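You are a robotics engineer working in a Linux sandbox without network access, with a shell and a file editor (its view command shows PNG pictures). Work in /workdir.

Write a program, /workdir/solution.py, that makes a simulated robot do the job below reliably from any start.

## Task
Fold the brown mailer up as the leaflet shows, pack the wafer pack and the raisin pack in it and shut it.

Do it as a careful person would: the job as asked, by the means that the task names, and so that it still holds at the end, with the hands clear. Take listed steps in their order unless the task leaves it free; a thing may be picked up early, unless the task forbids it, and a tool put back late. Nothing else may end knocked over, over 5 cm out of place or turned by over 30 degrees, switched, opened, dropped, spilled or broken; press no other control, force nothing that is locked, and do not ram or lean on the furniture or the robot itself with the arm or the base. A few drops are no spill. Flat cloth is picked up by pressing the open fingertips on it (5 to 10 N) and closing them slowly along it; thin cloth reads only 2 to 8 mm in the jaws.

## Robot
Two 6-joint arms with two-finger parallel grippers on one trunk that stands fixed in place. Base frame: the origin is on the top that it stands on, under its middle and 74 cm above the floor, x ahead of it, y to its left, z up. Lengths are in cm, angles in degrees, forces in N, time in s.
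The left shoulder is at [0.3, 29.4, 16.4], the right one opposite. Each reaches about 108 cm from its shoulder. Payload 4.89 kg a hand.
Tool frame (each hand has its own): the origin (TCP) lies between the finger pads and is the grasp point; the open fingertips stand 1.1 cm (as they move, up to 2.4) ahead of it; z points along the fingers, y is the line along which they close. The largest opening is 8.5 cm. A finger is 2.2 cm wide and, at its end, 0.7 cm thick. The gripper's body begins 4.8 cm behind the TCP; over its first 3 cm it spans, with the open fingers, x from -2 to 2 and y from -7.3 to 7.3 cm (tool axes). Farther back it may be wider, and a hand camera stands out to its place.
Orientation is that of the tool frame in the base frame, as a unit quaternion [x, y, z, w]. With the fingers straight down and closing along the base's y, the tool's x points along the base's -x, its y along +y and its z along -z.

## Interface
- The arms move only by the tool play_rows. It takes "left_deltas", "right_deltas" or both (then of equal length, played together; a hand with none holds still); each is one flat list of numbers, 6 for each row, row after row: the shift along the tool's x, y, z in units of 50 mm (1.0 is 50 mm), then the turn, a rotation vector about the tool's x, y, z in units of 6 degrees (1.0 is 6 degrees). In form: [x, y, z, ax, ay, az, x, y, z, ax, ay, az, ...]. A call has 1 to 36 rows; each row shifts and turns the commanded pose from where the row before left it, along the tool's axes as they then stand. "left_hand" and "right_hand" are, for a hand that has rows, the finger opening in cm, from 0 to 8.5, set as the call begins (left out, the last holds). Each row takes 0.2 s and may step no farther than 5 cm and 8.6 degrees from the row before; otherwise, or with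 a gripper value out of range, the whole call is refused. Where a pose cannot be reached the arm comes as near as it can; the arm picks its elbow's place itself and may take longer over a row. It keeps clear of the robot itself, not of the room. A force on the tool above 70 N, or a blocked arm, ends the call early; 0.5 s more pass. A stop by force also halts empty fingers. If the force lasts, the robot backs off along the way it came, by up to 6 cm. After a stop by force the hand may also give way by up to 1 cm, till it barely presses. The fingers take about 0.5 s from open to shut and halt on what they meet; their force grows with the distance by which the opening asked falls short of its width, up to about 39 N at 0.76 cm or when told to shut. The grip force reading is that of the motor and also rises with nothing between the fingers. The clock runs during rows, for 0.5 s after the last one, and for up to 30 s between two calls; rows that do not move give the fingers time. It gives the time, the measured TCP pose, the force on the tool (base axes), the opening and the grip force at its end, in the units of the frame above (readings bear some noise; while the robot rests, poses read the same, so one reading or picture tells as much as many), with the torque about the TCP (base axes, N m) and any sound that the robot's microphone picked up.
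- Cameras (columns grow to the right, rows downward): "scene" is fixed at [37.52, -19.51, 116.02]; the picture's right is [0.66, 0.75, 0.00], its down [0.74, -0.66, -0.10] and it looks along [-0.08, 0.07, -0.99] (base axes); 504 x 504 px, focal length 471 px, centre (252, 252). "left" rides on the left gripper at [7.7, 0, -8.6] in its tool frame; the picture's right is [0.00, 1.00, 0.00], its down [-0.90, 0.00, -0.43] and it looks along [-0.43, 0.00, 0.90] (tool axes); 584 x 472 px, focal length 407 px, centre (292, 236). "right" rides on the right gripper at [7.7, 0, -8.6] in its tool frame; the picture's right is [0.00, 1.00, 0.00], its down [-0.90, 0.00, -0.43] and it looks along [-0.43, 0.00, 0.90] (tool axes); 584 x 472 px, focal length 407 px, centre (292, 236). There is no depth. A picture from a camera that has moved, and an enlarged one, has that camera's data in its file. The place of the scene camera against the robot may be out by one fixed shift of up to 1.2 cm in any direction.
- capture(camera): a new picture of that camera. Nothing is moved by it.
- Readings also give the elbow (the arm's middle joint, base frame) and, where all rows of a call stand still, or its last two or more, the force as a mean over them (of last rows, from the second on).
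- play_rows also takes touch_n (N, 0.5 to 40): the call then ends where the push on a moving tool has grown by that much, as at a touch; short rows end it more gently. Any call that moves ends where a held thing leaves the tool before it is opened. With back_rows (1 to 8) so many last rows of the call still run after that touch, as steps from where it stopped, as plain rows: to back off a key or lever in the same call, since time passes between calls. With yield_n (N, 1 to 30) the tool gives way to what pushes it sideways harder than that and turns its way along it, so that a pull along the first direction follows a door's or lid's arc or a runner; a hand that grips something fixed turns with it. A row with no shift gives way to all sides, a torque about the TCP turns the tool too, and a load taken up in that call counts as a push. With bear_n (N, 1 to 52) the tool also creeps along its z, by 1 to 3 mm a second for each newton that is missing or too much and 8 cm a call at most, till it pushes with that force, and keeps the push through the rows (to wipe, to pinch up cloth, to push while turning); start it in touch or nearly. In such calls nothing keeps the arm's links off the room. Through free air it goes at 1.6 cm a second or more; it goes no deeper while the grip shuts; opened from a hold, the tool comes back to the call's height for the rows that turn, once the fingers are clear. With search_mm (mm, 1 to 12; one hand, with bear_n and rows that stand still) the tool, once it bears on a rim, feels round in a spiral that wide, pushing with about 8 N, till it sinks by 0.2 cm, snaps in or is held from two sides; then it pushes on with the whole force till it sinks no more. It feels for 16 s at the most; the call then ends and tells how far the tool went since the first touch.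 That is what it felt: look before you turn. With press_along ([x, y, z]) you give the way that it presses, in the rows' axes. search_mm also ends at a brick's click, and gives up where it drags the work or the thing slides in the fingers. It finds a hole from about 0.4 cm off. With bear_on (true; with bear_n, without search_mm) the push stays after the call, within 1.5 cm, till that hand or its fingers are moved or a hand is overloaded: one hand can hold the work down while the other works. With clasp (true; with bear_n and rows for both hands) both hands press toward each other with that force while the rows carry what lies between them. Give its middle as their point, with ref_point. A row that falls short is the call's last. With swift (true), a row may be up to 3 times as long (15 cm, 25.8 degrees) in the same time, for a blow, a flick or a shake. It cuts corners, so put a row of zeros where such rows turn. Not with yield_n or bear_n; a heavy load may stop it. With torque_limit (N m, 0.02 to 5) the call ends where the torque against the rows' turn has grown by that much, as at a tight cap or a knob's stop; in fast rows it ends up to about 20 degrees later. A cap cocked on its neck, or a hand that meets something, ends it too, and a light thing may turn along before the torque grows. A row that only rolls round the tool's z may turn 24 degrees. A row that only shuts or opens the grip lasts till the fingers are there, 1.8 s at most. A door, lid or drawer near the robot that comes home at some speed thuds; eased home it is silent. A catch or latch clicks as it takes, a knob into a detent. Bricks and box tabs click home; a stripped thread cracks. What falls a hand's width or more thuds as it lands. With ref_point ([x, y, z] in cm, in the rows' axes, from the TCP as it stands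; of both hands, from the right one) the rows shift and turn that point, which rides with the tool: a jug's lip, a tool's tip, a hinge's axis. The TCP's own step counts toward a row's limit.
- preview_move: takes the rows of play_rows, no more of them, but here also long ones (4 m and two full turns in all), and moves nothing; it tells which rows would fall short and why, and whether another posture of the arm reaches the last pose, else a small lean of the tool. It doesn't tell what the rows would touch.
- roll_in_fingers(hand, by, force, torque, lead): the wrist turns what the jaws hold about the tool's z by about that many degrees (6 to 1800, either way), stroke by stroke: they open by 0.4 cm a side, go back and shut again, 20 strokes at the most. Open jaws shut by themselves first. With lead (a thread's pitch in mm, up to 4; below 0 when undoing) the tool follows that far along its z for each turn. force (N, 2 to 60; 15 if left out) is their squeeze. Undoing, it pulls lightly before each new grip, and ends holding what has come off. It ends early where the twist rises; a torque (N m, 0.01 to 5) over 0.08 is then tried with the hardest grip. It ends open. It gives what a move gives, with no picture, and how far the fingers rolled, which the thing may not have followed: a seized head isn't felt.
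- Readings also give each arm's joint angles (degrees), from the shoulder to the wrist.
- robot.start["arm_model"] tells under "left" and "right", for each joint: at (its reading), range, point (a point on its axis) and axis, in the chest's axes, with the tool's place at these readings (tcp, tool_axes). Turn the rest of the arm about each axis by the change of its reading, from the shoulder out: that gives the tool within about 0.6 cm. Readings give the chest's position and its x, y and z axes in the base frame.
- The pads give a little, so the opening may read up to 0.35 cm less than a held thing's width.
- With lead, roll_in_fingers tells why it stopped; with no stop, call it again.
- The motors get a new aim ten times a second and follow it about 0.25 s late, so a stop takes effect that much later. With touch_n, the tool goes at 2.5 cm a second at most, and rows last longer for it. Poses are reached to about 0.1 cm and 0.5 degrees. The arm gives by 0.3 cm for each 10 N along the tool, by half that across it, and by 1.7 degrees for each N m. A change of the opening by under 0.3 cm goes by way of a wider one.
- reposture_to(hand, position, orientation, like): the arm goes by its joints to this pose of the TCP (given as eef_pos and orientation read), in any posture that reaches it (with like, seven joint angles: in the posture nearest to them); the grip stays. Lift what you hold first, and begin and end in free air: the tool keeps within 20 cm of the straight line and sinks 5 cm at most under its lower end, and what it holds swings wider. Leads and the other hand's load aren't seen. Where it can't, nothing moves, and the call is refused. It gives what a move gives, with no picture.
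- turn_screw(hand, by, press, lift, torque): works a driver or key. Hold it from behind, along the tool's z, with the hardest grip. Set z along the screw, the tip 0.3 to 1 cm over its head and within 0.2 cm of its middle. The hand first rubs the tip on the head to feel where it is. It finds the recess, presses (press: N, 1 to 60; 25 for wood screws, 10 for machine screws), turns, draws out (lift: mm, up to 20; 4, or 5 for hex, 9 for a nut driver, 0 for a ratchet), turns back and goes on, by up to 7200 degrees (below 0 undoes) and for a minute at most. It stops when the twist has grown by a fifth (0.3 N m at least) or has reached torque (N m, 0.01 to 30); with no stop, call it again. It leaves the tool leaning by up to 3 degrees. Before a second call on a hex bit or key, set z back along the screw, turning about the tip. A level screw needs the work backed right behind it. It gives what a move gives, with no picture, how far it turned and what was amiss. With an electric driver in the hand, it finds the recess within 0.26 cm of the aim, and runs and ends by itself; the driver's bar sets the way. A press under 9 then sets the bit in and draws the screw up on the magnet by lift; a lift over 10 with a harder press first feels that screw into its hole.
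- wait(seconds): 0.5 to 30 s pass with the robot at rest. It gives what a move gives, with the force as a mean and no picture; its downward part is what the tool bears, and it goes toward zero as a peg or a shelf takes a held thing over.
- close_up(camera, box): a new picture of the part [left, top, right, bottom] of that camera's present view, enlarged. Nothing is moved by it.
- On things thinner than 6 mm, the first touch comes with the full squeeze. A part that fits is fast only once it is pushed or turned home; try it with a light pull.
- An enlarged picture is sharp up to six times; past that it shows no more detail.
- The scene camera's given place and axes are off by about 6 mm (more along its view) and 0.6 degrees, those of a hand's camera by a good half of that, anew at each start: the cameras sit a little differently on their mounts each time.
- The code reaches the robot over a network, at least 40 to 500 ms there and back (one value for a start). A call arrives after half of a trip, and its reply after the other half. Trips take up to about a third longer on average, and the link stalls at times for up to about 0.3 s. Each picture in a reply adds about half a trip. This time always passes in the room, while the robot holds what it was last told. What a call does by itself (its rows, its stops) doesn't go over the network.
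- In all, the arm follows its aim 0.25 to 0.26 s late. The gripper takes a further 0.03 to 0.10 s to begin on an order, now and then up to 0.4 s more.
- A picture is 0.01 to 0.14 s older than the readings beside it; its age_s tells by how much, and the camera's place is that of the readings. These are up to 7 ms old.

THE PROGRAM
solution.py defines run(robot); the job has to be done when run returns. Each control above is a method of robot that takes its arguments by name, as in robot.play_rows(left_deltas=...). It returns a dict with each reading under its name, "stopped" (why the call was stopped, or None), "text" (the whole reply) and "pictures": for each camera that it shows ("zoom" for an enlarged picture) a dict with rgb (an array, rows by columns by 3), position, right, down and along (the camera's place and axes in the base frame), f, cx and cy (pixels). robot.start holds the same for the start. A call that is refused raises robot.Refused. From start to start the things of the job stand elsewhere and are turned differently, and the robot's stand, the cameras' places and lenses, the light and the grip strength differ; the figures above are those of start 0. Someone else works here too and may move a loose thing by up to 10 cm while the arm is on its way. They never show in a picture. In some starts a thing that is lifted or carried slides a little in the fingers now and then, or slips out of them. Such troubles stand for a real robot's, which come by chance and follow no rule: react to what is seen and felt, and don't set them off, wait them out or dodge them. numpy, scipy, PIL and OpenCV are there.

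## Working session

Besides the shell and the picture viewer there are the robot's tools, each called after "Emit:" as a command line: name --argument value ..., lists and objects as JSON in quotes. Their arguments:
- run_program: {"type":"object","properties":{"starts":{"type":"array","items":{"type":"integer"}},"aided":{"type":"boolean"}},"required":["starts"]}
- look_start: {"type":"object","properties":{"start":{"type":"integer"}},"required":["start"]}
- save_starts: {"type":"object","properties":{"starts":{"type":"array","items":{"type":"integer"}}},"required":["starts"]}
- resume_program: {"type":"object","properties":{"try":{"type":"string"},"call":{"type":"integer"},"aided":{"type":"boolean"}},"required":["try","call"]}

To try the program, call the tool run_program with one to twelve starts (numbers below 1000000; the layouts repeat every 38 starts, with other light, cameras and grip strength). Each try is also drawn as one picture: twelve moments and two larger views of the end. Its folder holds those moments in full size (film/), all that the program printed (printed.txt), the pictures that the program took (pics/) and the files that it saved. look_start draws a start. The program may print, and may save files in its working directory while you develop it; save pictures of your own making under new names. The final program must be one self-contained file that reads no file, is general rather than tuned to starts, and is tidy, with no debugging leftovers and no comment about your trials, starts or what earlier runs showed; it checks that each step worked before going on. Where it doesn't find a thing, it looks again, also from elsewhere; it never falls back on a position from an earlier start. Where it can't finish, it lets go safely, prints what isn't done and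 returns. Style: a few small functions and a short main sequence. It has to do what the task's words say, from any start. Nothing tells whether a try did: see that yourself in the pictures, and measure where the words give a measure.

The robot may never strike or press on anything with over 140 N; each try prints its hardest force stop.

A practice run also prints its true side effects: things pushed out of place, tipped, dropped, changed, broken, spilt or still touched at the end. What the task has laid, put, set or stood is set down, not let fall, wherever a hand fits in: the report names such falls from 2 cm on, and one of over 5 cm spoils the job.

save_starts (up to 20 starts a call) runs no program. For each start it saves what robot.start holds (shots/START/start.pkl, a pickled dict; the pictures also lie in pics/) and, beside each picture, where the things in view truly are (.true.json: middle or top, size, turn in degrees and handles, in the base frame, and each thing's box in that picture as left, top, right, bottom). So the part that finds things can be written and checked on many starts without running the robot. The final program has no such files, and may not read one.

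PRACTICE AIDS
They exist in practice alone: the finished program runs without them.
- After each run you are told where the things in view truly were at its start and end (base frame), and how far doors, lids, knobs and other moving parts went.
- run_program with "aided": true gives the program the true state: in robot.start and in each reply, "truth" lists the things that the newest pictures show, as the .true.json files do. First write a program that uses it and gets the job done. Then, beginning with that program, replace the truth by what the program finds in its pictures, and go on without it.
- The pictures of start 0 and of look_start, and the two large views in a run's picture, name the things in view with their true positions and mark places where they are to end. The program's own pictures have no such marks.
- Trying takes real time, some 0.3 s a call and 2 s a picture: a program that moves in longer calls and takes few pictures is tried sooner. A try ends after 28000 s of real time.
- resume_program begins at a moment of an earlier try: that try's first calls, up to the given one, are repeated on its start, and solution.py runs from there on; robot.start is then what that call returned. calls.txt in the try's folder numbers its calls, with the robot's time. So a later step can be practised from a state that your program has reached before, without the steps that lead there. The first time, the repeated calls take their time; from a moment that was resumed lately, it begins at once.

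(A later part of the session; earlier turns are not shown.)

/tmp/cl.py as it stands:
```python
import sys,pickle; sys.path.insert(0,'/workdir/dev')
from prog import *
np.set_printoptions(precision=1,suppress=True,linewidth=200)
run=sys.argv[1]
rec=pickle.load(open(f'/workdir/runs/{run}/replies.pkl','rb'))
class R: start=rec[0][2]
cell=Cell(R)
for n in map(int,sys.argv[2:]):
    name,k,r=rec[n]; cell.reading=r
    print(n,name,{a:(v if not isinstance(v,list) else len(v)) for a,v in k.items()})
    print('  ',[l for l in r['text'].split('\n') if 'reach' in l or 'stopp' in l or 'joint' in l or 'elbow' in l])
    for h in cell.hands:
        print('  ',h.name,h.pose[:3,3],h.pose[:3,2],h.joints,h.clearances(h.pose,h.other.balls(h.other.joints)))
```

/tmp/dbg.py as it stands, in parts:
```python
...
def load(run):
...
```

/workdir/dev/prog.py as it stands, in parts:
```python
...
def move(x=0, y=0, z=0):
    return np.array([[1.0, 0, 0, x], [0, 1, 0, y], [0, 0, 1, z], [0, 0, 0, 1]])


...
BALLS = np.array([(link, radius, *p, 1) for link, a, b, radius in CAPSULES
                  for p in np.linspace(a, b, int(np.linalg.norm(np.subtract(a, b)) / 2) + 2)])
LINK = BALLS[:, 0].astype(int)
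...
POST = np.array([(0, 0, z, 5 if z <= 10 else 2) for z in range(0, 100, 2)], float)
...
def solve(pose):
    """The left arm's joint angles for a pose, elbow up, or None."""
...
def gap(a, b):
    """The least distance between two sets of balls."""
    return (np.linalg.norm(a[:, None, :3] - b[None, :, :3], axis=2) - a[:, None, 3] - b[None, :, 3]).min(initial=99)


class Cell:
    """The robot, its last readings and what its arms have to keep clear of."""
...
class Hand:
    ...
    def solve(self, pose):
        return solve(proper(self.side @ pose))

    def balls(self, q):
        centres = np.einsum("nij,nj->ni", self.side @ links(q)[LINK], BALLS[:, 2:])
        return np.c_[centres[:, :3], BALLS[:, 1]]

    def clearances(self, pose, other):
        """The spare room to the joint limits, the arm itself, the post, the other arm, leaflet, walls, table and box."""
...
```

```bash
cd /workdir; sed -n 70,100p runs/100_start221/log.txt | cut -c1-260; echo ======; cat runs/100_start231/log.txt | cut -c1-220 | head -90; echo =====; cat runs/100_start237/log.txt | cut -c1-300; python /tmp/cl.py 100_start237 21 22
```

```text
58 land>travel   l:34.9,1.3,13.9 F-0,0,-1 o5.05/0 | 
59 land>travel   l:34.8,1.3,3.5 F-1,-1,-0 o5.05/0 | 
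60 scoop>land   l:34.9,1.3,3.0 F-0,-1,1 o5.05/0 | 
61 scoop>land   l:34.9,1.4,2.1 F-1,0,-0 o5.05/0 | !! touch 9
    = land 6.72,-0.25 
62 scoop>bear_on_edge   l:34.9,1.4,2.1 F1,3,4 o5.05/1 | 
63 scoop>bear_on_edge   l:34.7,1.4,2.0 F21,-1,-4 o5.38/9 | 
    = bear_on_edge 5.87,6.88 
64 drag_blank>scoop   l:31.0,2.0,7.2 F-0,0,0 o5.05/0 | 
65 drag_blank>scoop   l:35.8,1.2,4.7 F-1,-0,0 o5.05/0 | 
66 drag_blank>scoop   l:34.3,1.4,3.0 F-0,-1,0 o5.05/0 | 
67 scoop>take   l:31.1,1.9,6.2 F0,0,0 o5.05/0 | 
68 take>grip   l:31.1,1.9,6.2 F-1,-1,0 o0.04/26 | 
69 drag_blank>scoop   l:34.5,1.4,2.3 F-0,1,-0 o7.05/0 | 
70 scoop>bear_on_edge   l:34.6,1.3,1.6 F0,-0,0 o7.05/0 | 
71 scoop>bear_on_edge   l:33.8,1.4,1.5 F2,-0,1 o7.1/1 | 
72 scoop>bear_on_edge   l:33.7,1.4,1.5 F15,-8,-5 o7.23/7 | 
    = bear_on_edge 5.47,6.22 
73 drag_blank>scoop   l:30.1,2.0,7.1 F-0,0,-0 o7.04/0 | 
74 drag_blank>scoop   l:34.8,1.3,4.2 F-0,1,0 o7.04/0 | 
75 drag_blank>scoop   l:34.3,1.3,2.8 F0,0,-0 o5.05/0 | 
76 scoop>take   l:31.1,1.9,6.4 F-0,1,-0 o5.05/0 | 
77 take>grip   l:31.1,1.9,6.4 F-0,0,0 o0.0/26 | 
78 drag_blank>scoop   l:34.6,1.6,2.5 F-0,-0,0 o7.09/0 | 
79 scoop>bear_on_edge   l:34.7,1.4,1.6 F-1,-0,0 o7.09/0 | 
80 scoop>bear_on_edge   l:33.8,1.6,1.7 F0,0,-0 o7.09/0 | 
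81 scoop>bear_on_edge   l:33.7,1.5,1.6 F13,-2,-4 o7.3/6 | 
82 scoop>bear_on_edge   l:33.6,1.5,1.6 F15,-1,1 o7.3/7 | 
    = bear_on_edge 5.27,5.98 
83 drag_blank>scoop   l:30.0,2.0,7.0 F0,0,-0 o7.09/0 | 
84 drag_blank>scoop   l:34.9,1.3,4.0 F1,0,0 o7.09/0 | 
======
1 rest>travel   l:29.9,25.0,28.0 F-0,0,-0 o8.51/0 | 
2 rest>travel   l:30.0,25.0,27.9 F-0,-2,0 o8.51/0 | 
3 rest>travel   r:29.9,-25.0,27.9 F-0,1,-1 o8.53/0 | 
4 rest>travel   r:30.1,-25.0,28.0 F-1,0,1 o8.53/0 | 
5 fetch>find_blank capture scene  | 
6 fetch>find_blank capture left  | 
7 fetch>find_blank capture right  | 
    = search_blank 11.00,13.00,-92.00 
8 make_way>travel   l:34.0,36.0,36.1 F0,1,-0 o8.51/0 | 
9 make_way>travel   l:34.0,36.0,36.0 F1,-0,1 o8.51/0 | 
10 view>travel   r:16.1,5.8,33.2 F0,0,1 o8.53/0 | 
11 view>travel   r:16.0,5.8,33.0 F-0,1,0 o8.53/0 | 
12 measure>view capture right  | 
13 view>travel   r:16.0,19.8,33.0 F1,-0,0 o8.53/0 | 
14 view>travel   r:16.0,19.9,33.0 F-0,-1,1 o8.53/0 | 
15 measure>view capture right  | 
    = fit 12.06,13.25,-92.50,0.66 
    = fit 11.00,12.46,-92.50,0.52 
    = find_blank 11.53,12.86,-92.50 
16 fetch>find_pack capture scene  | 
    = spot_pack 29.25,40.28,71.32 True
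17 fetch>find_pack capture scene  | 
    = spot_pack 13.60,-26.89,15.50 True
18 fetch>drag_blank capture scene  | 
    = fit 10.38,14.15,-91.70,-3.45 
19 move_pack>find_pack capture scene  | 
    = spot_pack 29.25,40.28,71.32 True
20 make_way>travel   r:33.9,-36.0,35.9 F0,-0,-1 o8.53/0 | 
21 make_way>travel   r:34.0,-36.0,36.0 F-0,1,1 o8.53/0 | 
22 pick>travel   l:30.3,43.6,14.0 F-1,-0,0 o8.51/0 | 
23 pick>travel   l:30.4,43.6,13.6 F0,0,0 o8.51/0 | 
24 move_pack>pick capture left  | 
    = spot_pack 31.65,45.24,66.54 False
25 make_way>travel   l:34.1,36.0,35.9 F0,0,-0 o8.51/0 | 
26 make_way>travel   l:34.0,36.0,36.0 F0,-0,-0 o8.51/0 | 
27 move_pack>find_pack capture scene  | 
    = spot_pack 29.32,40.47,71.32 True
28 pick>travel   l:30.2,43.7,14.0 F0,0,-0 o8.51/0 | 
29 pick>travel   l:30.4,43.7,13.5 F1,-0,0 o8.51/0 | 
30 move_pack>pick capture left  | 
    = spot_pack 31.69,45.34,66.43 False
31 make_way>travel   l:34.2,35.9,36.0 F0,0,-0 o8.51/0 | 
32 make_way>travel   l:34.0,36.0,36.0 F-0,0,1 o8.51/0 | 
33 move_pack>find_pack capture scene  | 
    = spot_pack 29.32,40.47,71.32 True
34 pick>travel   l:30.3,43.8,14.0 F1,1,-0 o8.51/0 | 
35 pick>travel   l:30.4,43.8,13.5 F-0,1,0 o8.51/0 | 
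36 move_pack>pick capture left  | 
    = spot_pack 31.69,45.29,66.43 False
37 make_way>travel   l:34.0,35.9,35.9 F-0,-1,-0 o8.51/0 | 
38 make_way>travel   l:34.1,36.1,36.0 F1,0,-0 o8.51/0 | 
39 move_pack>find_pack capture scene  | 
    = spot_pack 29.32,40.47,71.32 True
40 pick>travel   l:30.5,43.8,14.2 F-0,0,-1 o8.51/0 | 
41 pick>travel   l:30.4,43.7,13.5 F-1,-0,-1 o8.51/0 | 
42 move_pack>pick capture left  | 
    = spot_pack 31.70,45.30,66.52 False
43 make_way>travel   l:34.1,36.0,35.9 F1,-1,-0 o8.51/0 | 
44 make_way>travel   l:34.1,36.0,35.9 F0,0,0 o8.51/0 | 
45 move_pack>find_pack capture scene  | 
    = spot_pack 29.32,40.47,71.32 True
46 pick>travel   l:30.4,43.7,14.1 F0,-1,0 o8.51/0 | 
47 pick>travel   l:30.4,43.8,13.5 F2,-0,1 o8.51/0 | 
48 move_pack>pick capture left  | 
    = spot_pack 31.70,45.27,66.61 False
49 make_way>travel   l:33.9,36.1,35.9 F0,-1,1 o8.51/0 | 
50 make_way>travel   l:34.1,36.0,36.0 F0,0,-1 o8.51/0 | 
51 move_pack>find_pack capture scene  | 
    = spot_pack 29.32,40.47,71.32 True
52 pick>travel   l:30.4,43.7,14.0 F-0,0,-1 o8.51/0 | 
53 pick>travel   l:30.4,43.7,13.6 F0,-1,0 o8.51/0 | 
54 move_pack>pick capture left  | 
    = spot_pack 31.66,45.28,66.50 False
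55 make_way>travel   l:34.1,36.0,36.0 F0,1,-0 o8.51/0 | 
56 make_way>travel   l:33.9,36.0,36.0 F-0,-0,0 o8.51/0 | 
57 move_pack>find_pack capture scene  | 
    = spot_pack 29.32,40.47,71.32 True
58 pick>travel   l:30.2,43.7,14.0 F0,-0,0 o8.51/0 | 
59 pick>travel   l:30.5,43.7,13.5 F-0,-1,1 o8.51/0 | 
60 move_pack>pick capture left  | 
    = spot_pack 31.63,45.29,66.38 False
61 make_way>travel   l:34.0,36.0,36.0 F-1,-0,-0 o8.51/0 | 
62 make_way>travel   l:34.0,36.0,36.0 F0,1,-1 o8.51/0 | 
63 move_pack>find_pack capture scene  | 
    = spot_pack 29.32,40.47,71.32 True
64 pick>travel   l:30.6,43.8,14.1 F1,-0,-1 o8.51/0 | 
65 pick>travel   l:30.4,43.7,13.5 F-0,0,1 o8.51/0 | 
66 move_pack>pick capture left  | 
    = spot_pack 31.66,45.26,66.56 False
67 make_way>travel   l:33.9,36.0,36.0 F-0,-1,0 o8.51/0 | 
=====
1 rest>travel   l:30.1,24.9,28.0 F1,-0,-0 o8.5/0 | 
2 rest>travel   l:30.0,25.1,28.1 F1,-1,1 o8.5/0 | 
3 rest>travel   r:29.9,-25.0,28.0 F-0,-1,-0 o8.53/0 | 
4 rest>travel   r:30.0,-24.9,28.0 F-1,0,-0 o8.53/0 | 
5 fetch>find_blank capture scene  | 
6 fetch>find_blank capture left  | 
7 fetch>find_blank capture right  | 
    = search_blank 20.00,-1.00,120.00 
8 make_way>travel   r:34.0,-36.0,36.0 F1,-0,-1 o8.53/0 | 
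9 make_way>travel   r:34.0,-36.0,36.0 F-1,0,0 o8.53/0 | 
10 view>travel   l:15.6,3.7,32.9 F-1,1,-0 o8.5/0 | 
11 view>travel   l:15.7,3.4,33.0 F-0,-0,-0 o8.5/0 | 
12 measure>view capture left  | 
13 view>travel   l:15.7,-10.7,33.0 F0,-0,-1 o8.5/0 | 
14 view>travel   l:15.6,-10.5,33.1 F0,-1,0 o8.5/0 | 
15 measure>view capture left  | 
    = fit 19.75,-1.00,121.00,0.09 
    = fit 20.54,-1.15,121.22,0.09 
    = find_blank 20.15,-1.07,121.11 
16 fetch>find_pack capture scene  | 
    = spot_pack 9.25,-28.78,132.04 True
17 fetch>find_pack capture scene  | 
    = spot_pack 13.34,23.92,115.27 True
18 fetch>drag_blank capture scene  | 
    = fit 19.15,-1.68,120.73,-0.54 
19 move_pack>find_pack capture scene  | 
    = spot_pack 9.25,-28.77,132.04 True
20 make_way>travel   l:33.7,36.0,35.9 F0,0,-0 o8.5/0 | 
21 make_way>travel   l:34.1,36.1,35.9 F0,0,1 o8.5/0 | 
22 pick>travel   r:8.5,-19.8,17.1 F-0,-0,-1 o8.53/0 | !! right hand out of reach, approached as far as the arm can: row 17 (row 17: the arm would meet the robot's body; short by 0.4 cm and 0.0 degrees)
23 back_off>grip   r:8.5,-19.8,17.1 F0,-0,0 o8.53/0 | 
24 let_go>back_off   r:8.5,-19.8,17.1 F-0,0,-0 o8.53/0 | !! right hand out of reach, approached as far as the arm can: row 1 (row 1: the arm would meet the robot's body; short by 2.5 cm and 0.0 degrees)
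25 back_off>grip   r:8.5,-19.8,17.1 F0,-0,-0 o8.53/0 | 
26 let_go>back_off   r:8.5,-19.8,17.1 F0,-0,-0 o8.53/0 | !! right hand out of reach, approached as far as the arm can: row 1 (row 1: the arm would meet the robot's body; short by 2.5 cm and 0.0 degrees)
21 play_rows {'left_deltas': 6}
   ['left_joint angles: [-15.8, -32.7, 0.0, 111.0, 78.3, 90.2, -105.8]', 'left_elbow: [-15.65, 35.1, 52.44]', 'right_joint angles: [-16.0, -32.9, 0.0, 111.0, 78.2, 89.8, -106.4]', 'right_elbow: [-15.85, -34.82, 52.2]', "left joints allow a turn about the tool's z of: [70.0, -280.0]"]
   left [34.1 36.1 35.9] [ 0.  0. -1.] [ -15.7  -32.8  111.1   78.3   90.2 -105.7] [50.9 18.6 15.  27.  13.7  5.8 53.1 98.  97. ]
   right [ 34. -36.  36.] [ 0.  0. -1.] [ -16.1  -33.   111.    78.2   89.7 -106.5] [51.  18.6 14.9 27.  13.8  5.7 53.2 98.  97. ]
22 play_rows {'right_deltas': 126, 'right_hand': 8.5}
   ['left_joint angles: [-15.8, -32.8, 0.0, 111.0, 78.3, 90.2, -105.8]', 'left_elbow: [-15.91, 35.05, 52.32]', 'right_joint angles: [84.0, -12.9, 0.0, 131.1, 84.5, 124.1, -24.8]', 'right_elbow: [4.16, -51.42, 57.86]', "right hand out of reach, approached as far as the arm can: row 17 (row 17: the arm would meet the robot's body; short by 0.4 cm and 0.0 degrees)", "right joints allow a turn about the tool's z of: [200.0, -150.0]"]
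   left [34.  36.1 35.9] [-0.  0. -1.] [ -15.7  -32.7  111.    78.3   90.3 -105.7] [51.  18.6 15.  17.8 13.7  5.8 53.1 98.  97. ]
   right [  8.5 -19.8  17.1] [ 0.5 -0.5 -0.7] [ 84.  -13.  131.1  84.5 124.  -24.9] [30.9  8.9 -0.4 17.8 13.7  4.6 26.3 98.  97. ]
```

View /workdir/runs/100_start231/film.png

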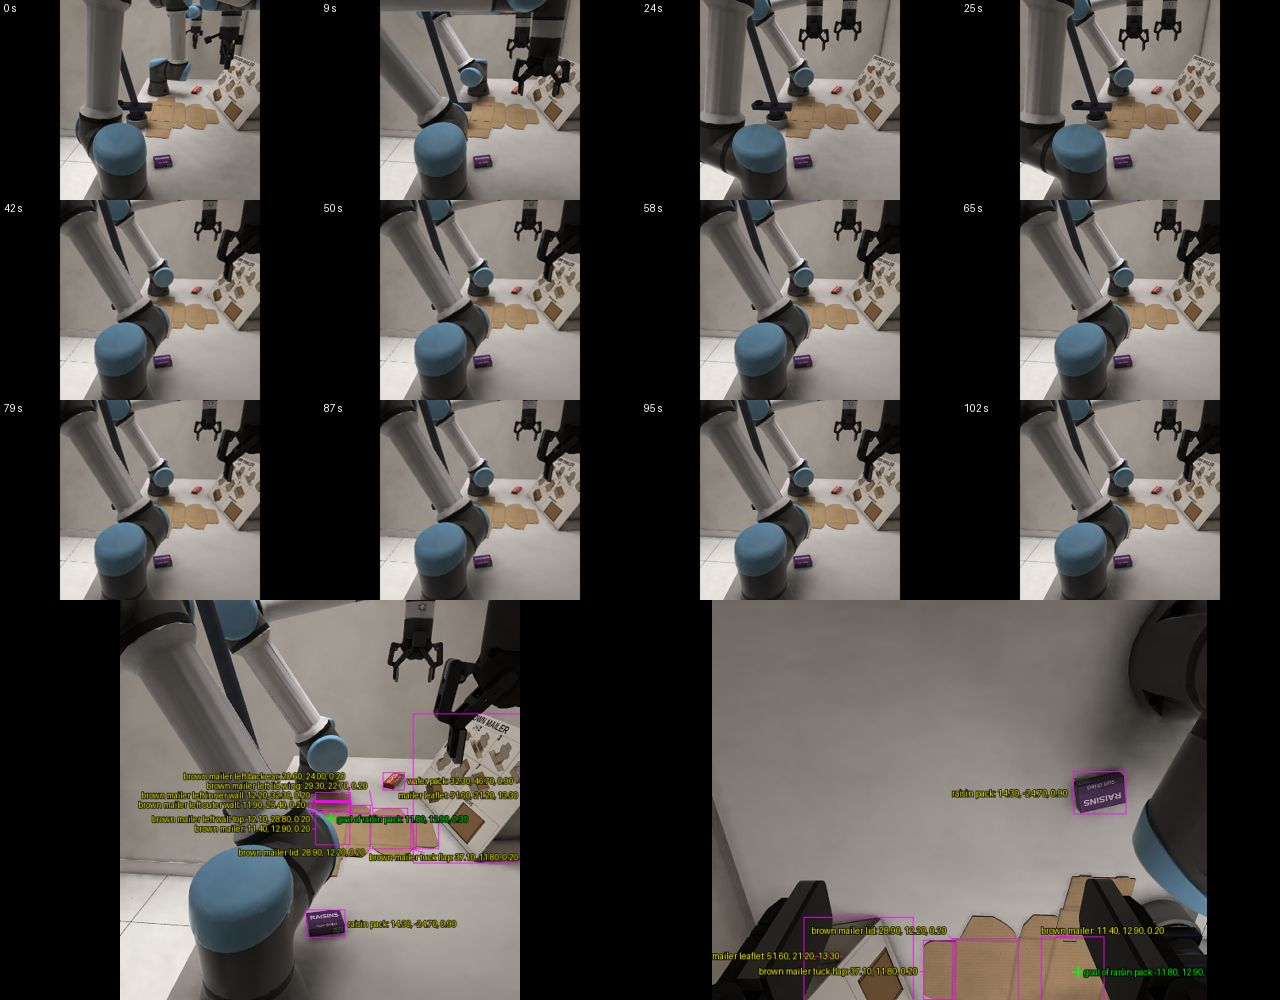

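```bash
cd /workdir && grep -n "scoop\|= land\|= bear" runs/099_start221/log.txt | head -24 | cut -c1-200; echo; sed -n 55,130p runs/100_start221/log.txt | grep -v "^6[0-9]\|^7[0-9]" | cut -c1-200; ls runs/100_start231/pics | head -30; grep -h "= land" runs/100*/log.txt runs/099*/log.txt | awk -F, '{print $2}' | sort -n | uniq -c | tr '\n' ' '
```

```text
72:60 scoop>land   l:34.8,1.4,3.0 F-0,-1,0 o5.03/0 | 
73:61 scoop>land   l:34.8,1.4,2.3 F0,0,0 o5.03/0 | !! touch 7
74:    = land 6.72,-0.03 
75:62 scoop>bear_on_edge   l:34.9,1.4,2.3 F-0,1,4 o5.08/0 | 
76:63 scoop>bear_on_edge   l:34.4,1.6,2.3 F11,0,-1 o5.18/6 | 
77:64 scoop>bear_on_edge   l:34.2,1.6,2.3 F16,4,2 o5.27/8 | 
78:    = bear_on_edge 5.59,6.32 
79:65 drag_blank>scoop   l:30.7,2.0,8.0 F8,4,6 o5.2/5 | 
80:66 drag_blank>scoop   l:35.0,1.4,4.9 F1,-0,-1 o5.02/0 | 
81:67 drag_blank>scoop   l:33.7,1.6,2.8 F0,-0,0 o5.02/0 | 
82:68 scoop>take   l:30.4,2.2,6.4 F5,-1,-2 o5.08/2 | 
109:92 scoop>land   l:-0.5,15.1,2.9 F0,-0,-0 o5.01/0 | 
110:93 scoop>land   l:-0.5,15.2,2.4 F0,1,0 o5.01/0 | !! touch 8
111:    = land 6.16,0.06 
112:94 scoop>bear_on_edge   l:-0.5,15.2,2.4 F-0,-1,3 o5.01/0 | 
113:95 scoop>bear_on_edge   l:0.1,15.2,2.3 F-9,2,7 o5.18/5 | 
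114:96 scoop>bear_on_edge   l:0.3,15.2,2.3 F-16,3,9 o5.28/9 | 
115:    = bear_on_edge 4.94,5.69 
116:97 raise_back_wall>scoop   l:3.5,15.1,7.3 F-6,3,7 o5.1/4 | 
117:98 raise_back_wall>scoop   l:-0.7,15.2,4.5 F0,0,-1 o4.97/0 | 
118:99 raise_back_wall>scoop   l:0.6,15.1,2.4 F0,-0,1 o4.97/0 | 
119:100 scoop>take   l:3.4,15.0,5.5 F-1,1,0 o5.0/1 | 
171:152 scoop>land   r:25.6,-4.7,3.1 F0,0,-1 o4.98/0 | 
172:153 scoop>land   r:25.7,-4.5,2.4 F-0,-0,0 o4.98/0 | !! touch 8

44 lay>carry   r:28.8,44.5,6.0 F0,0,-0 o4.18/19 | 
45 lay>carry   r:28.6,44.4,3.9 F0,-0,-0 o4.18/19 | 
46 lay>carry   r:28.6,44.5,3.6 F0,1,0 o4.18/20 | !! touch 4
47 back_off>grip   r:28.6,44.5,3.6 F-0,0,0 o8.49/0 | 
48 lay>back_off   r:30.4,41.5,9.4 F-0,0,0 o8.49/0 | 
49 make_way>travel   r:33.9,-36.5,35.6 F0,-0,0 o8.49/0 | 
50 make_way>travel   r:34.0,-35.9,36.1 F-0,0,1 o8.49/0 | 
51 make_way>travel   l:33.9,35.7,35.9 F-1,0,-0 o8.51/0 | 
52 make_way>travel   l:34.1,36.0,36.0 F1,0,1 o8.51/0 | 
53 hold>travel   r:24.4,-4.5,14.1 F1,-1,1 o8.49/0 | 
54 hold>travel   r:23.9,-4.8,2.2 F0,1,-0 o8.49/0 | 
55 hold>press   r:23.9,-4.9,1.8 F-1,-1,6 o8.57/1 | 
56 press>bear   r:23.9,-4.9,1.7 F-3,-1,41 o8.57/2 | 
57 fetch>drag_blank capture scene  | 
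    = fit 22.42,-3.29,82.05,-1.02 
58 land>travel   l:34.9,1.3,13.9 F-0,0,-1 o5.05/0 | 
59 land>travel   l:34.8,1.3,3.5 F-1,-1,-0 o5.05/0 | 
    = land 6.72,-0.25 
    = bear_on_edge 5.87,6.88 
    = bear_on_edge 5.47,6.22 
80 scoop>bear_on_edge   l:33.8,1.6,1.7 F0,0,-0 o7.09/0 | 
81 scoop>bear_on_edge   l:33.7,1.5,1.6 F13,-2,-4 o7.3/6 | 
82 scoop>bear_on_edge   l:33.6,1.5,1.6 F15,-1,1 o7.3/7 | 
    = bear_on_edge 5.27,5.98 
83 drag_blank>scoop   l:30.0,2.0,7.0 F0,0,-0 o7.09/0 | 
84 drag_blank>scoop   l:34.9,1.3,4.0 F1,0,0 o7.09/0 | 
85 drag_blank>scoop   l:34.4,1.4,2.9 F1,-0,-1 o4.98/0 | 
86 scoop>take   l:31.1,2.0,6.2 F0,0,0 o4.98/0 | 
87 take>grip   l:31.1,2.0,6.2 F-0,-1,0 o0.0/24 | 
88 drag_blank>scoop   l:34.5,1.4,2.4 F0,-0,0 o7.04/0 | 
89 scoop>bear_on_edge   l:34.5,1.2,1.5 F0,-1,0 o7.04/0 | 
90 scoop>bear_on_edge   l:33.8,1.4,1.6 F4,-0,-1 o7.13/2 | 
91 scoop>bear_on_edge   l:33.7,1.4,1.5 F13,-4,-3 o7.27/7 | 
92 scoop>bear_on_edge   l:33.6,1.5,1.5 F18,-7,-3 o7.37/9 | 
    = bear_on_edge 5.31,6.22 
93 drag_blank>scoop   l:33.6,1.5,1.7 F-0,-1,-0 o7.59/0 | !! stopped in row 4 (left hand): the force on the tool passed its limit at 70 N (the readings are from after the stop); the commanded pose is n
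94 back_off>grip   l:33.6,1.5,1.7 F-0,-1,-1 o8.52/0 | 
95 let_go>back_off   l:34.1,1.7,6.7 F0,-1,-1 o8.52/0 | 
96 let_go   l:34.4,1.6,29.2 F-0,-1,-0 o8.52/0 | 
97 back_off>grip   r:24.0,-4.9,1.8 F1,0,4 o8.54/0 | 
98 let_go>back_off   r:23.4,-7.6,6.0 F0,0,0 o8.48/0 | 
99 let_go   r:23.7,-7.5,28.7 F0,0,-0 o8.48/0 | 
000_left.json
000_left.png
000_right.json
000_right.png
000_scene.json
000_scene.png
006_scene.json
006_scene.png
007_left.json
007_left.png
008_right.json
008_right.png
014_right.json
014_right.png
018_right.json
018_right.png
019_scene.json
019_scene.png
020_scene.json
020_scene.png
021_scene.json
021_scene.png
022_scene.json
022_scene.png
028_left.json
028_left.png
032_scene.json
032_scene.png
035_left.json
035_left.png
      1 -0.25        1 -0.03        5 0.02        3 0.03       19 0.04       21 0.05       20 0.06       12 0.07        3 0.08  
```

View /workdir/runs/100_start221/film.png

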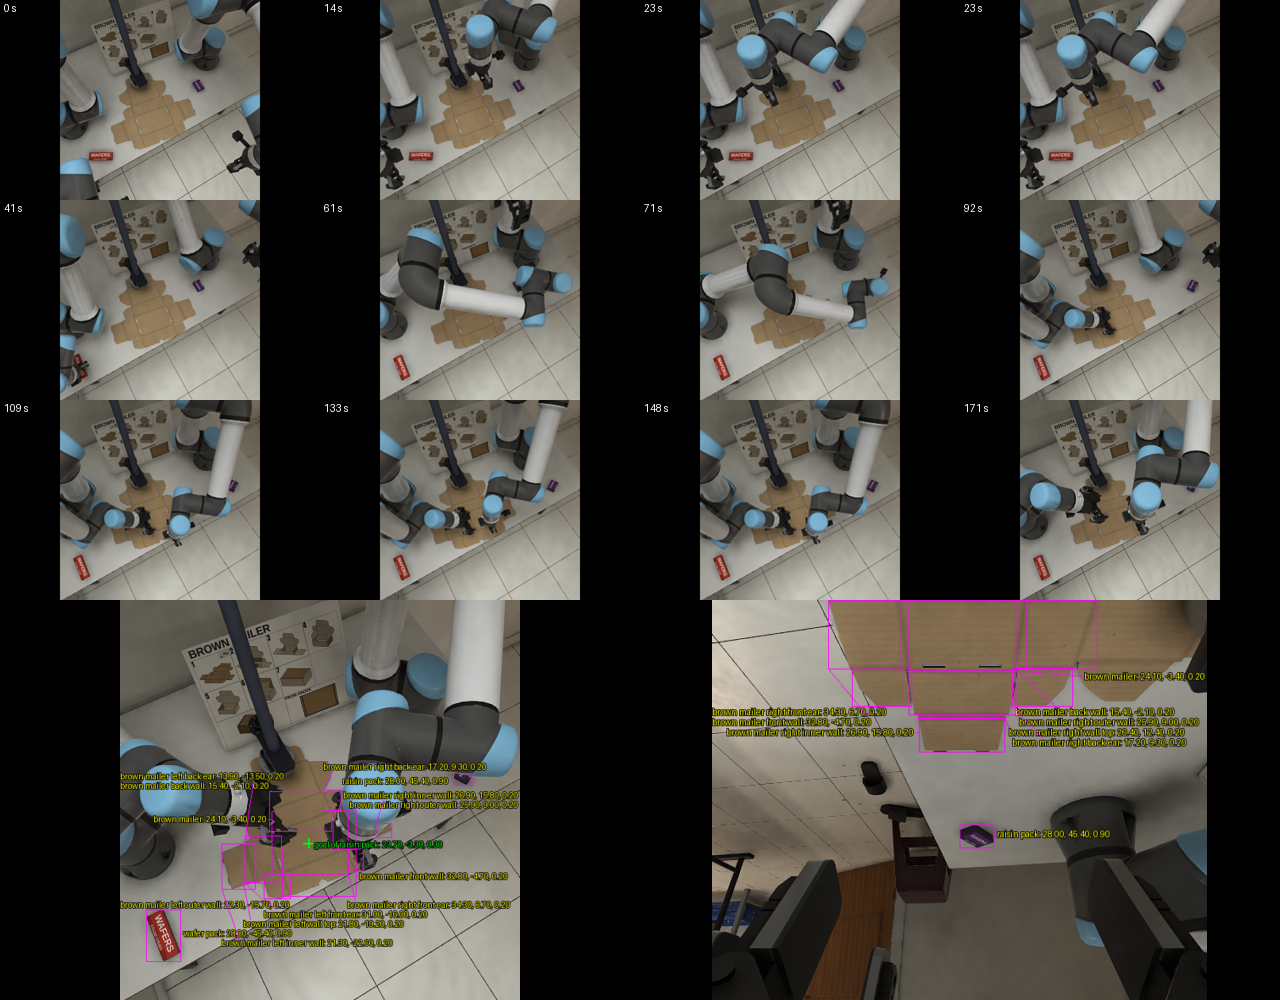

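```bash
cd /workdir && cat runs/100_start231/pics/022_scene.json | head -40; python - <<'E'
from PIL import Image
a=Image.open('runs/100_start231/pics/022_scene.png'); b=Image.open('runs/100_start231/pics/028_left.png')
o=Image.new('RGB',(a.width+b.width,max(a.height,b.height))); o.paste(a,(0,0)); o.paste(b,(a.width,0)); o.save('/tmp/o.png')
E
for d in runs/100* runs/099* runs/098*; do echo $d $(grep -A1 "fetch>find_pack capture scene" $d/log.txt | grep spot_pack | awk '{print $3}' | tr '\n' ' ') $(grep -A1 "pick capture" $d/log.txt | grep spot_pack | head -3| awk '{print $3,$4}' | tr '\n' ' '); done
```

```text
{"position": [18.0, -75.63, 46.35], "right": [0.9944, 0.1054, 0.0], "down": [0.0443, -0.4185, -0.9071], "along": [-0.0956, 0.9021, -0.4209], "f": 468.8, "cx": 252.0, "cy": 252.0, "age_s": 0.028}runs/100_start221 26.22,-35.34,61.43 16.61,28.20,178.10 27.74,-35.17,61.55 True 18.52,28.57,177.58 True
runs/100_start223 25.82,48.46,46.78 6.28,-20.42,58.36 8.14,-20.64,49.41 True 29.35,49.48,37.11 True 28.35,-45.61,90.12 True
runs/100_start225 None None 26.98,-15.85,150.09 True 23.47,54.28,172.59 True 27.99,-45.51,30.07 True
runs/100_start230 2.57,-25.11,42.64 10.86,23.25,3.71 4.15,-23.90,42.86 True 11.95,24.44,2.96 True 28.28,-45.32,29.71 True
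runs/100_start231 29.25,40.28,71.32 13.60,-26.89,15.50 31.65,45.24,66.54 False 31.69,45.34,66.43 False 31.69,45.29,66.43 False
runs/100_start232 18.01,-40.82,131.63 22.17,37.58,175.92 23.35,37.24,175.12 True 21.16,-43.66,131.33 True 25.51,-28.55,15.51 True
runs/100_start233 29.00,-35.52,156.44 23.54,40.66,26.65 29.08,-34.09,156.59 True 23.77,-31.00,156.20 False 21.71,-30.05,155.79 True
runs/100_start234 None 19.22,36.93,118.11 22.29,-25.57,171.41 True 19.40,36.90,119.33 True 27.96,-45.76,179.43 True
runs/100_start235 25.24,-32.91,88.27 26.18,32.09,151.85 23.74,-33.41,87.40 True 24.98,32.26,152.39 True 28.04,-45.49,0.37 True
runs/100_start236 None None 24.04,38.72,9.82 True 13.95,-24.94,22.69 True 27.90,45.52,0.24 True
runs/100_start237 9.25,-28.78,132.04 13.34,23.92,115.27
runs/100_start238 19.71,-23.28,4.02 27.49,39.06,18.07 20.19,-25.63,5.12 True 27.55,35.65,17.55 True 34.04,35.71,12.13 True
runs/099_start219 6.32,-19.84,26.06 19.32,40.73,129.51 7.01,-21.40,42.49 True 6.46,-22.37,42.32 True 19.82,40.41,130.28 True
runs/099_start220 13.46,-21.92,92.20 None 14.02,-21.62,90.98 True 20.57,42.22,91.57 True 28.36,-45.62,0.99 True
runs/099_start221 26.14,-35.29,61.43 16.61,28.20,178.10 27.71,-35.21,61.41 True 18.54,28.59,177.73 True 27.75,-45.26,0.23 True
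runs/099_start222 -4.10,-25.58,158.96 1.06,25.52,140.52 2.34,27.63,110.82 True 0.24,-29.31,139.65 True 26.46,-27.84,121.55 True
runs/099_start223 25.82,48.46,46.78 6.28,-20.42,58.36 8.20,-20.65,49.58 True
runs/099_start224 None 23.25,10.74,12.75 23.49,13.43,12.09 True 15.87,-62.95,136.26 True 27.59,-27.34,173.83 True
runs/099_start225 None None 26.99,-15.86,149.99 True 23.46,54.28,172.17 True
runs/099_start226 13.20,25.98,159.24 21.82,-40.43,25.36 13.03,26.24,158.29 True 20.65,-40.83,23.57 True 27.88,45.15,150.63 True
runs/099_start228 24.94,-44.90,150.49 14.86,25.22,54.07 14.82,26.31,53.85 True 23.78,-45.21,149.16 True 27.80,45.09,119.83 True
runs/099_start229 20.66,-32.93,162.45 14.32,28.18,73.37 18.21,-32.12,162.35 True 11.84,28.43,74.81 True 28.83,-45.59,29.79 True
runs/099_start251 None 20.64,36.66,88.98 20.66,37.39,88.44 True 21.71,42.74,84.97 True 21.36,42.77,85.13 True
runs/099_start253 14.59,-26.39,129.40 27.38,37.12,127.84 15.75,-27.11,129.58 True 28.40,36.76,127.68 True 19.28,34.31,132.02 True
runs/098_start209 18.00,-33.03,103.93 21.92,28.17,96.30 20.35,-32.17,103.25 True 23.78,29.09,96.13 True 28.25,-45.61,0.38 True
runs/098_start210 28.10,-32.11,163.27 31.09,32.83,119.47 28.40,-32.25,162.98 True 31.48,32.81,119.47 True 35.48,39.86,116.87 True
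runs/098_start211 1.96,-21.47,168.55 21.53,37.68,20.21 4.40,-27.53,92.76 True 22.96,37.25,19.68 True 28.10,-46.12,10.27 True
runs/098_start212 34.06,-38.36,100.75 23.17,30.16,47.95 22.64,31.13,48.09 True 33.10,-38.65,100.97 True 28.22,46.14,89.90 True
runs/098_start213 None 20.71,36.83,90.06 19.85,37.71,89.57 True
runs/098_start214 22.77,-41.49,57.61 23.17,33.15,79.89 22.72,33.91,81.08 True 22.50,-42.41,56.89 True 28.07,45.68,120.53 True
runs/098_start215 14.25,-27.97,129.35 27.84,35.20,126.55 14.91,-26.64,129.20 True
runs/098_start216 14.87,-24.32,71.78 20.27,39.16,69.68 15.22,-24.06,71.52 True 20.62,41.41,70.46 True 27.92,-45.46,0.22 True
runs/098_start217 26.82,41.38,22.05 12.58,-5.43,8.68 26.90,39.99,21.96 True 13.00,-6.29,10.59 True 28.09,45.36,29.89 True
runs/098_start218 9.48,-25.70,55.16 23.50,37.39,133.70 9.74,-26.63,55.54 True 24.38,38.66,135.02 True 28.28,-45.82,0.46 True
runs/098_start227 24.59,20.45,163.15 23.01,-39.04,75.26 23.77,20.14,162.43 True 20.82,-39.03,71.48 True 27.88,45.55,179.88 True
runs/098_start245 7.49,13.46,24.58 None 5.97,12.71,23.83 True 28.37,45.30,149.75 True 29.24,-49.91,16.00 True
```

View /tmp/o.png

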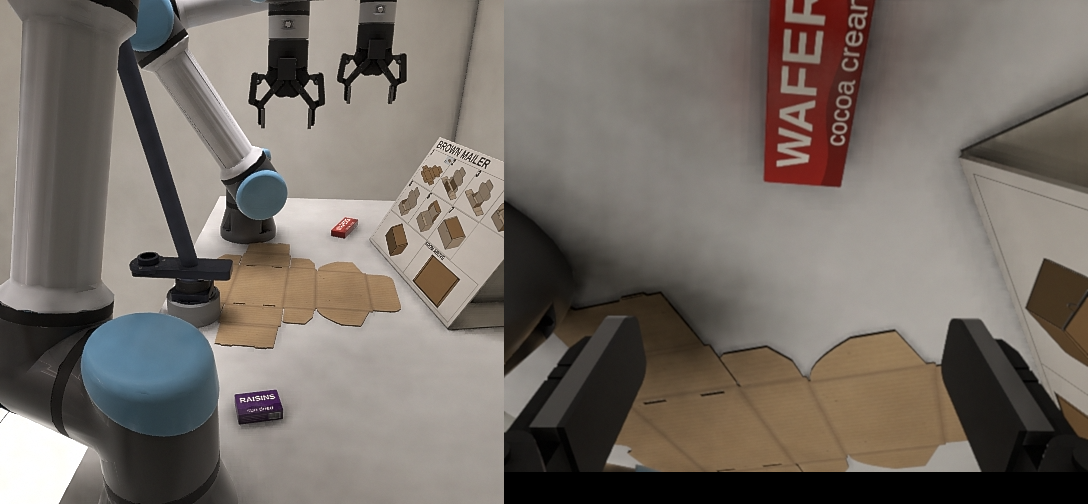

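```bash
cd /workdir && cat /tmp/dbg.py; cat > /tmp/r237.py <<'E'
import sys,pickle; sys.path.insert(0,'/workdir/dev')
from prog import *
np.set_printoptions(precision=1,suppress=True,linewidth=200)
run,n=sys.argv[1],int(sys.argv[2])
rec=pickle.load(open(f'/workdir/runs/{run}/replies.pkl','rb'))
class R: start=rec[0][2]
cell=Cell(R); cell.reading=rec[n-1][2]
name,k,r=rec[n]; h=cell.hands['right_deltas' in k]; P=h.pose; oth=h.other.balls(h.other.joints)
for i,row in enumerate(np.reshape(k[h.name+'_deltas'],(-1,6))):
    D=move(*row[:3]*5); D[:3,:3]=Rotation.from_rotvec(row[3:]*6,degrees=True).as_matrix(); P=P@D
    q=h.solve(P); B=h.balls(q); d=np.hypot(B[:,0],B[:,1])-B[:,3]; j=np.argmin([gap(b[None],POST) for b in B])
    print(i+1,P[:3,3],q,h.clearances(P,oth)[:5],LINK[j],BALLS[j][2:5],B[j])
E
python /tmp/r237.py 100_start237 22; grep -h "robot's body" runs/09[6-9]*/log.txt runs/100*/log.txt | cut -c1-230
```

```text
"""replay a self-contained run offline and stop inside at failure"""
import sys,pickle,importlib.util,os,time; os.chdir('/tmp')
import numpy as np
np.set_printoptions(precision=1,suppress=True,linewidth=200)
def load(run):
    src=open(f'/workdir/runs/{run}/solution.py').read().split('# ==== LOGGER')[0]; G={}; exec(compile(src,'prog.py','exec'),G)
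    rec=pickle.load(open(f'/workdir/runs/{run}/replies.pkl','rb'))
    class R:
        class Refused(Exception): pass
        start=rec[0][2]; i=0
        def __getattr__(s,n):
            def c(**k):
                R.i+=1; assert rec[R.i][0]==n,(R.i,n); return rec[R.i][2]
            return c
    def lg(cell): raise
    G['let_go']=lg
    try: G['run'](R())
    except G['Failure'] as e:
        tb=e.__traceback__; F={}
        while tb: F[tb.tb_frame.f_code.co_name]=tb.tb_frame.f_locals; tb=tb.tb_next
        return G,F
1 [ 34. -36.  36.] [ -16.1  -33.   111.    78.2   89.7 -106.5] [51.  18.6 14.9 27.  13.8] 2 [  0. -14.   0.] [-12.2 -21.5  52.1   5.8]
2 [ 35.  -34.   32.6] [ -10.2  -30.   114.5   83.    91.  -105. ] [47.5 18.2 15.6 29.3 11.2] 1 [ 0. -2.  0.] [  8.8 -26.4  16.4   6. ]
3 [ 35.4 -31.8  29. ] [  -4.3  -27.   117.9   87.8   92.3 -103.6] [44.1 17.7 15.  31.4  9. ] 1 [ 0. -2.  0.] [  7.2 -26.2  16.4   6. ]
4 [ 35.2 -29.4  25.4] [   1.6  -24.1  121.4   92.6   93.7 -102.2] [40.6 16.6 14.5 33.4  7.4] 1 [ 0. -2.  0.] [  5.6 -26.2  16.4   6. ]
5 [ 33.2 -27.   21.7] [  9.2 -21.4 124.7  95.3  96.8 -97.2] [37.3 15.  14.4 35.6  7.4] 1 [ 0. -2.  0.] [  3.5 -26.4  16.4   6. ]
6 [ 29.3 -25.6  19.1] [ 18.4 -19.5 127.4  94.3 102.4 -87.2] [34.6 12.7 14.8 38.1  9.3] 1 [ 0. -2.  0.] [  1.  -27.   16.4   6. ]
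7 [ 26.3 -25.1  17.3] [ 25.8 -18.1 129.6  93.4 106.9 -79.2] [32.4 11.  15.5 36.9 11.1] 1 [ 0. -2.  0.] [ -0.9 -27.8  16.4   6. ]
8 [ 23.5 -25.1  15.8] [ 33.2 -16.6 131.7  92.5 111.4 -71.2] [30.3  9.4 16.6 32.4 13. ] 1 [ 0. -2.  0.] [ -2.7 -28.8  16.4   6. ]
9 [ 21.1 -25.4  14.6] [ 40.6 -15.1 133.9  91.7 115.9 -63.2] [28.1  7.9 14.4 28.1 14.9] 3 [ -1.  -12.7   0. ] [ 14.3 -17.3  39.    4. ]
10 [ 19.  -25.9  14. ] [ 48.  -14.  135.7  90.1 120.4 -55.1] [26.3  6.5 10.9 24.6 17. ] 5 [  0.    0.  -26.2] [17.  -8.2 33.2  4. ]
11 [ 17.6 -26.4  14. ] [ 53.6 -13.5 136.8  88.3 123.8 -49.1] [25.2  5.5  7.4 22.6 18.6] 5 [  0.    0.  -26.2] [13.3 -7.7 31.8  4. ]
12 [ 16.5 -26.9  14. ] [ 59.1 -13.  138.1  86.6 127.2 -43.1] [23.9  4.5  4.2 21.4 20.2] 5 [  0.    0.  -26.2] [ 9.6 -7.6 30.3  4. ]
13 [ 15.5 -27.3  14. ] [ 64.6 -12.5 139.4  85.1 130.5 -37.1] [22.6  3.6  2.  21.2 20.3] 5 [  0.    0.  -26.2] [ 5.8 -8.  28.8  4. ]
14 [ 14.7 -27.7  14. ] [ 70.2 -11.9 140.8  83.6 133.9 -31. ] [21.2  2.6  1.3 21.8 16.4] 5 [  0.    0.  -26.2] [ 2.2 -9.  27.2  4. ]
15 [ 13.1 -25.1  14. ] [ 75.6 -11.4 139.   86.1 131.5 -27.7] [23.   4.5  0.2 20.7 14.6] 5 [  0.    0.  -26.2] [-0.5 -8.2 28.7  4. ]
16 [ 11.3 -22.5  15.5] [ 79.2 -13.1 135.6  86.1 128.1 -26.4] [26.4  6.7 -0.2 19.4 14.6] 5 [  0.    0.  -26.2] [-2.3 -7.4 32.1  4. ]
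17 [  8.3 -19.8  17.3] [ 84.4 -13.3 130.9  84.4 123.9 -24.6] [31.1  8.9 -0.2 17.9 13.6] 3 [ 11.  -12.7   0. ] [-4.  -6.7 33.6  4. ]
18 [  4.6 -18.7  15.9] [ 91.   -5.6 127.1  80.9 120.8 -22.7] [34.9  9.9  1.3 16.5  8.9] 3 [ 11.  -12.7   0. ] [-8.1 -4.6 31.   4. ]
19 [  0.7 -18.3  14.3] [ 97.6   2.1 123.4  77.4 117.6 -20.8] [38.6 10.9  0.9 17.   3.4] 3 [0.  0.2 0. ] [ 1.1 -8.9 36.1  4. ]
20 [ -0.3 -18.3  13.9] [ 99.2   4.1 122.4  76.5 116.9 -20.4] [39.6 11.2 -0.1 17.4  1.9] 3 [0. 2. 0.] [ 1.8 -7.7 35.5  4. ]
21 [ -0.3 -18.3  13.9] [ 99.2   4.1 122.4  76.5 116.9 -20.4] [39.6 11.2 -0.1 17.4  1.9] 3 [0. 2. 0.] [ 1.8 -7.7 35.5  4. ]
290 move_pack>pick   l:8.6,-26.1,3.9 F0,-1,-0 o8.56/0 | !! left hand out of reach, approached as far as the arm can: row 6 (row 6: the arm would meet the robot's body; short by 0.4 cm and 0.0 degrees)
316 press>bear   l:13.3,14.0,3.5 F-5,2,27 o0.96/22 | !! left hand out of reach, approached as far as the arm can: row 2 (row 2: the arm would meet the robot's body; short by 0.0 cm and 0.0 degrees)
287 press>bear   l:13.3,14.1,2.9 F-2,2,15 o0.91/23 | !! left hand out of reach, approached as far as the arm can: row 2 (row 2: the arm would meet the robot's body; short by 0.0 cm and 0.0 degrees)
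19 view>travel   r:-10.8,-15.1,32.5 F1,-0,0 o8.51/0 | !! right hand out of reach, approached as far as the arm can: row 18 (row 18: the arm would meet the robot's body; short by 1.3 cm and 0.0 degrees)
20 view>travel   r:-10.7,-15.1,32.5 F0,0,-0 o8.51/0 | !! right hand out of reach, approached as far as the arm can: row 1 (row 1: the arm would meet the robot's body; short by 1.7 cm and 0.0 degrees)
309 view>travel   r:-14.0,-10.7,48.8 F0,0,-0 o8.51/0 | !! right hand out of reach, approached as far as the arm can: row 17 (row 17: the arm would meet the robot's body; short by 3.0 cm and 1.0 degrees)
310 view>travel   r:-14.1,-10.8,48.7 F0,0,-0 o8.51/0 | !! right hand out of reach, approached as far as the arm can: row 2 (row 2: the arm would meet the robot's body; short by 4.2 cm and 2.0 degrees)
261 press>bear   l:13.3,13.9,3.5 F-0,0,16 o0.93/38 | !! left hand out of reach, approached as far as the arm can: row 2 (row 2: the arm would meet the robot's body; short by 0.0 cm and 0.0 degrees)
277 fold_tuck_flap   r:16.4,-2.3,16.6 F1,-0,2 o0.28/32 | !! stopped in row 2 (left hand): the arm was blocked (arm near the robot's body); the commanded pose is now the measured one
278 fold_tuck_flap>press   l:13.5,13.9,3.2 F-1,0,2 o0.93/38 | !! stopped in row 1 (left hand): the arm was blocked (arm near the robot's body); the commanded pose is now the measured one
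60 move_pack>pick   l:23.8,42.0,2.8 F-0,-0,-0 o8.5/0 | !! left hand out of reach, approached as far as the arm can: row 6 (row 6: the arm would meet the robot's body; short by 0.3 cm and 0.0 degrees)
22 pick>travel   r:8.5,-19.8,17.1 F-0,-0,-1 o8.53/0 | !! right hand out of reach, approached as far as the arm can: row 17 (row 17: the arm would meet the robot's body; short by 0.4 cm and 0.0 degrees)
24 let_go>back_off   r:8.5,-19.8,17.1 F-0,0,-0 o8.53/0 | !! right hand out of reach, approached as far as the arm can: row 1 (row 1: the arm would meet the robot's body; short by 2.5 cm and 0.0 degrees)
26 let_go>back_off   r:8.5,-19.8,17.1 F0,-0,-0 o8.53/0 | !! right hand out of reach, approached as far as the arm can: row 1 (row 1: the arm would meet the robot's body; short by 2.5 cm and 0.0 degrees)
```

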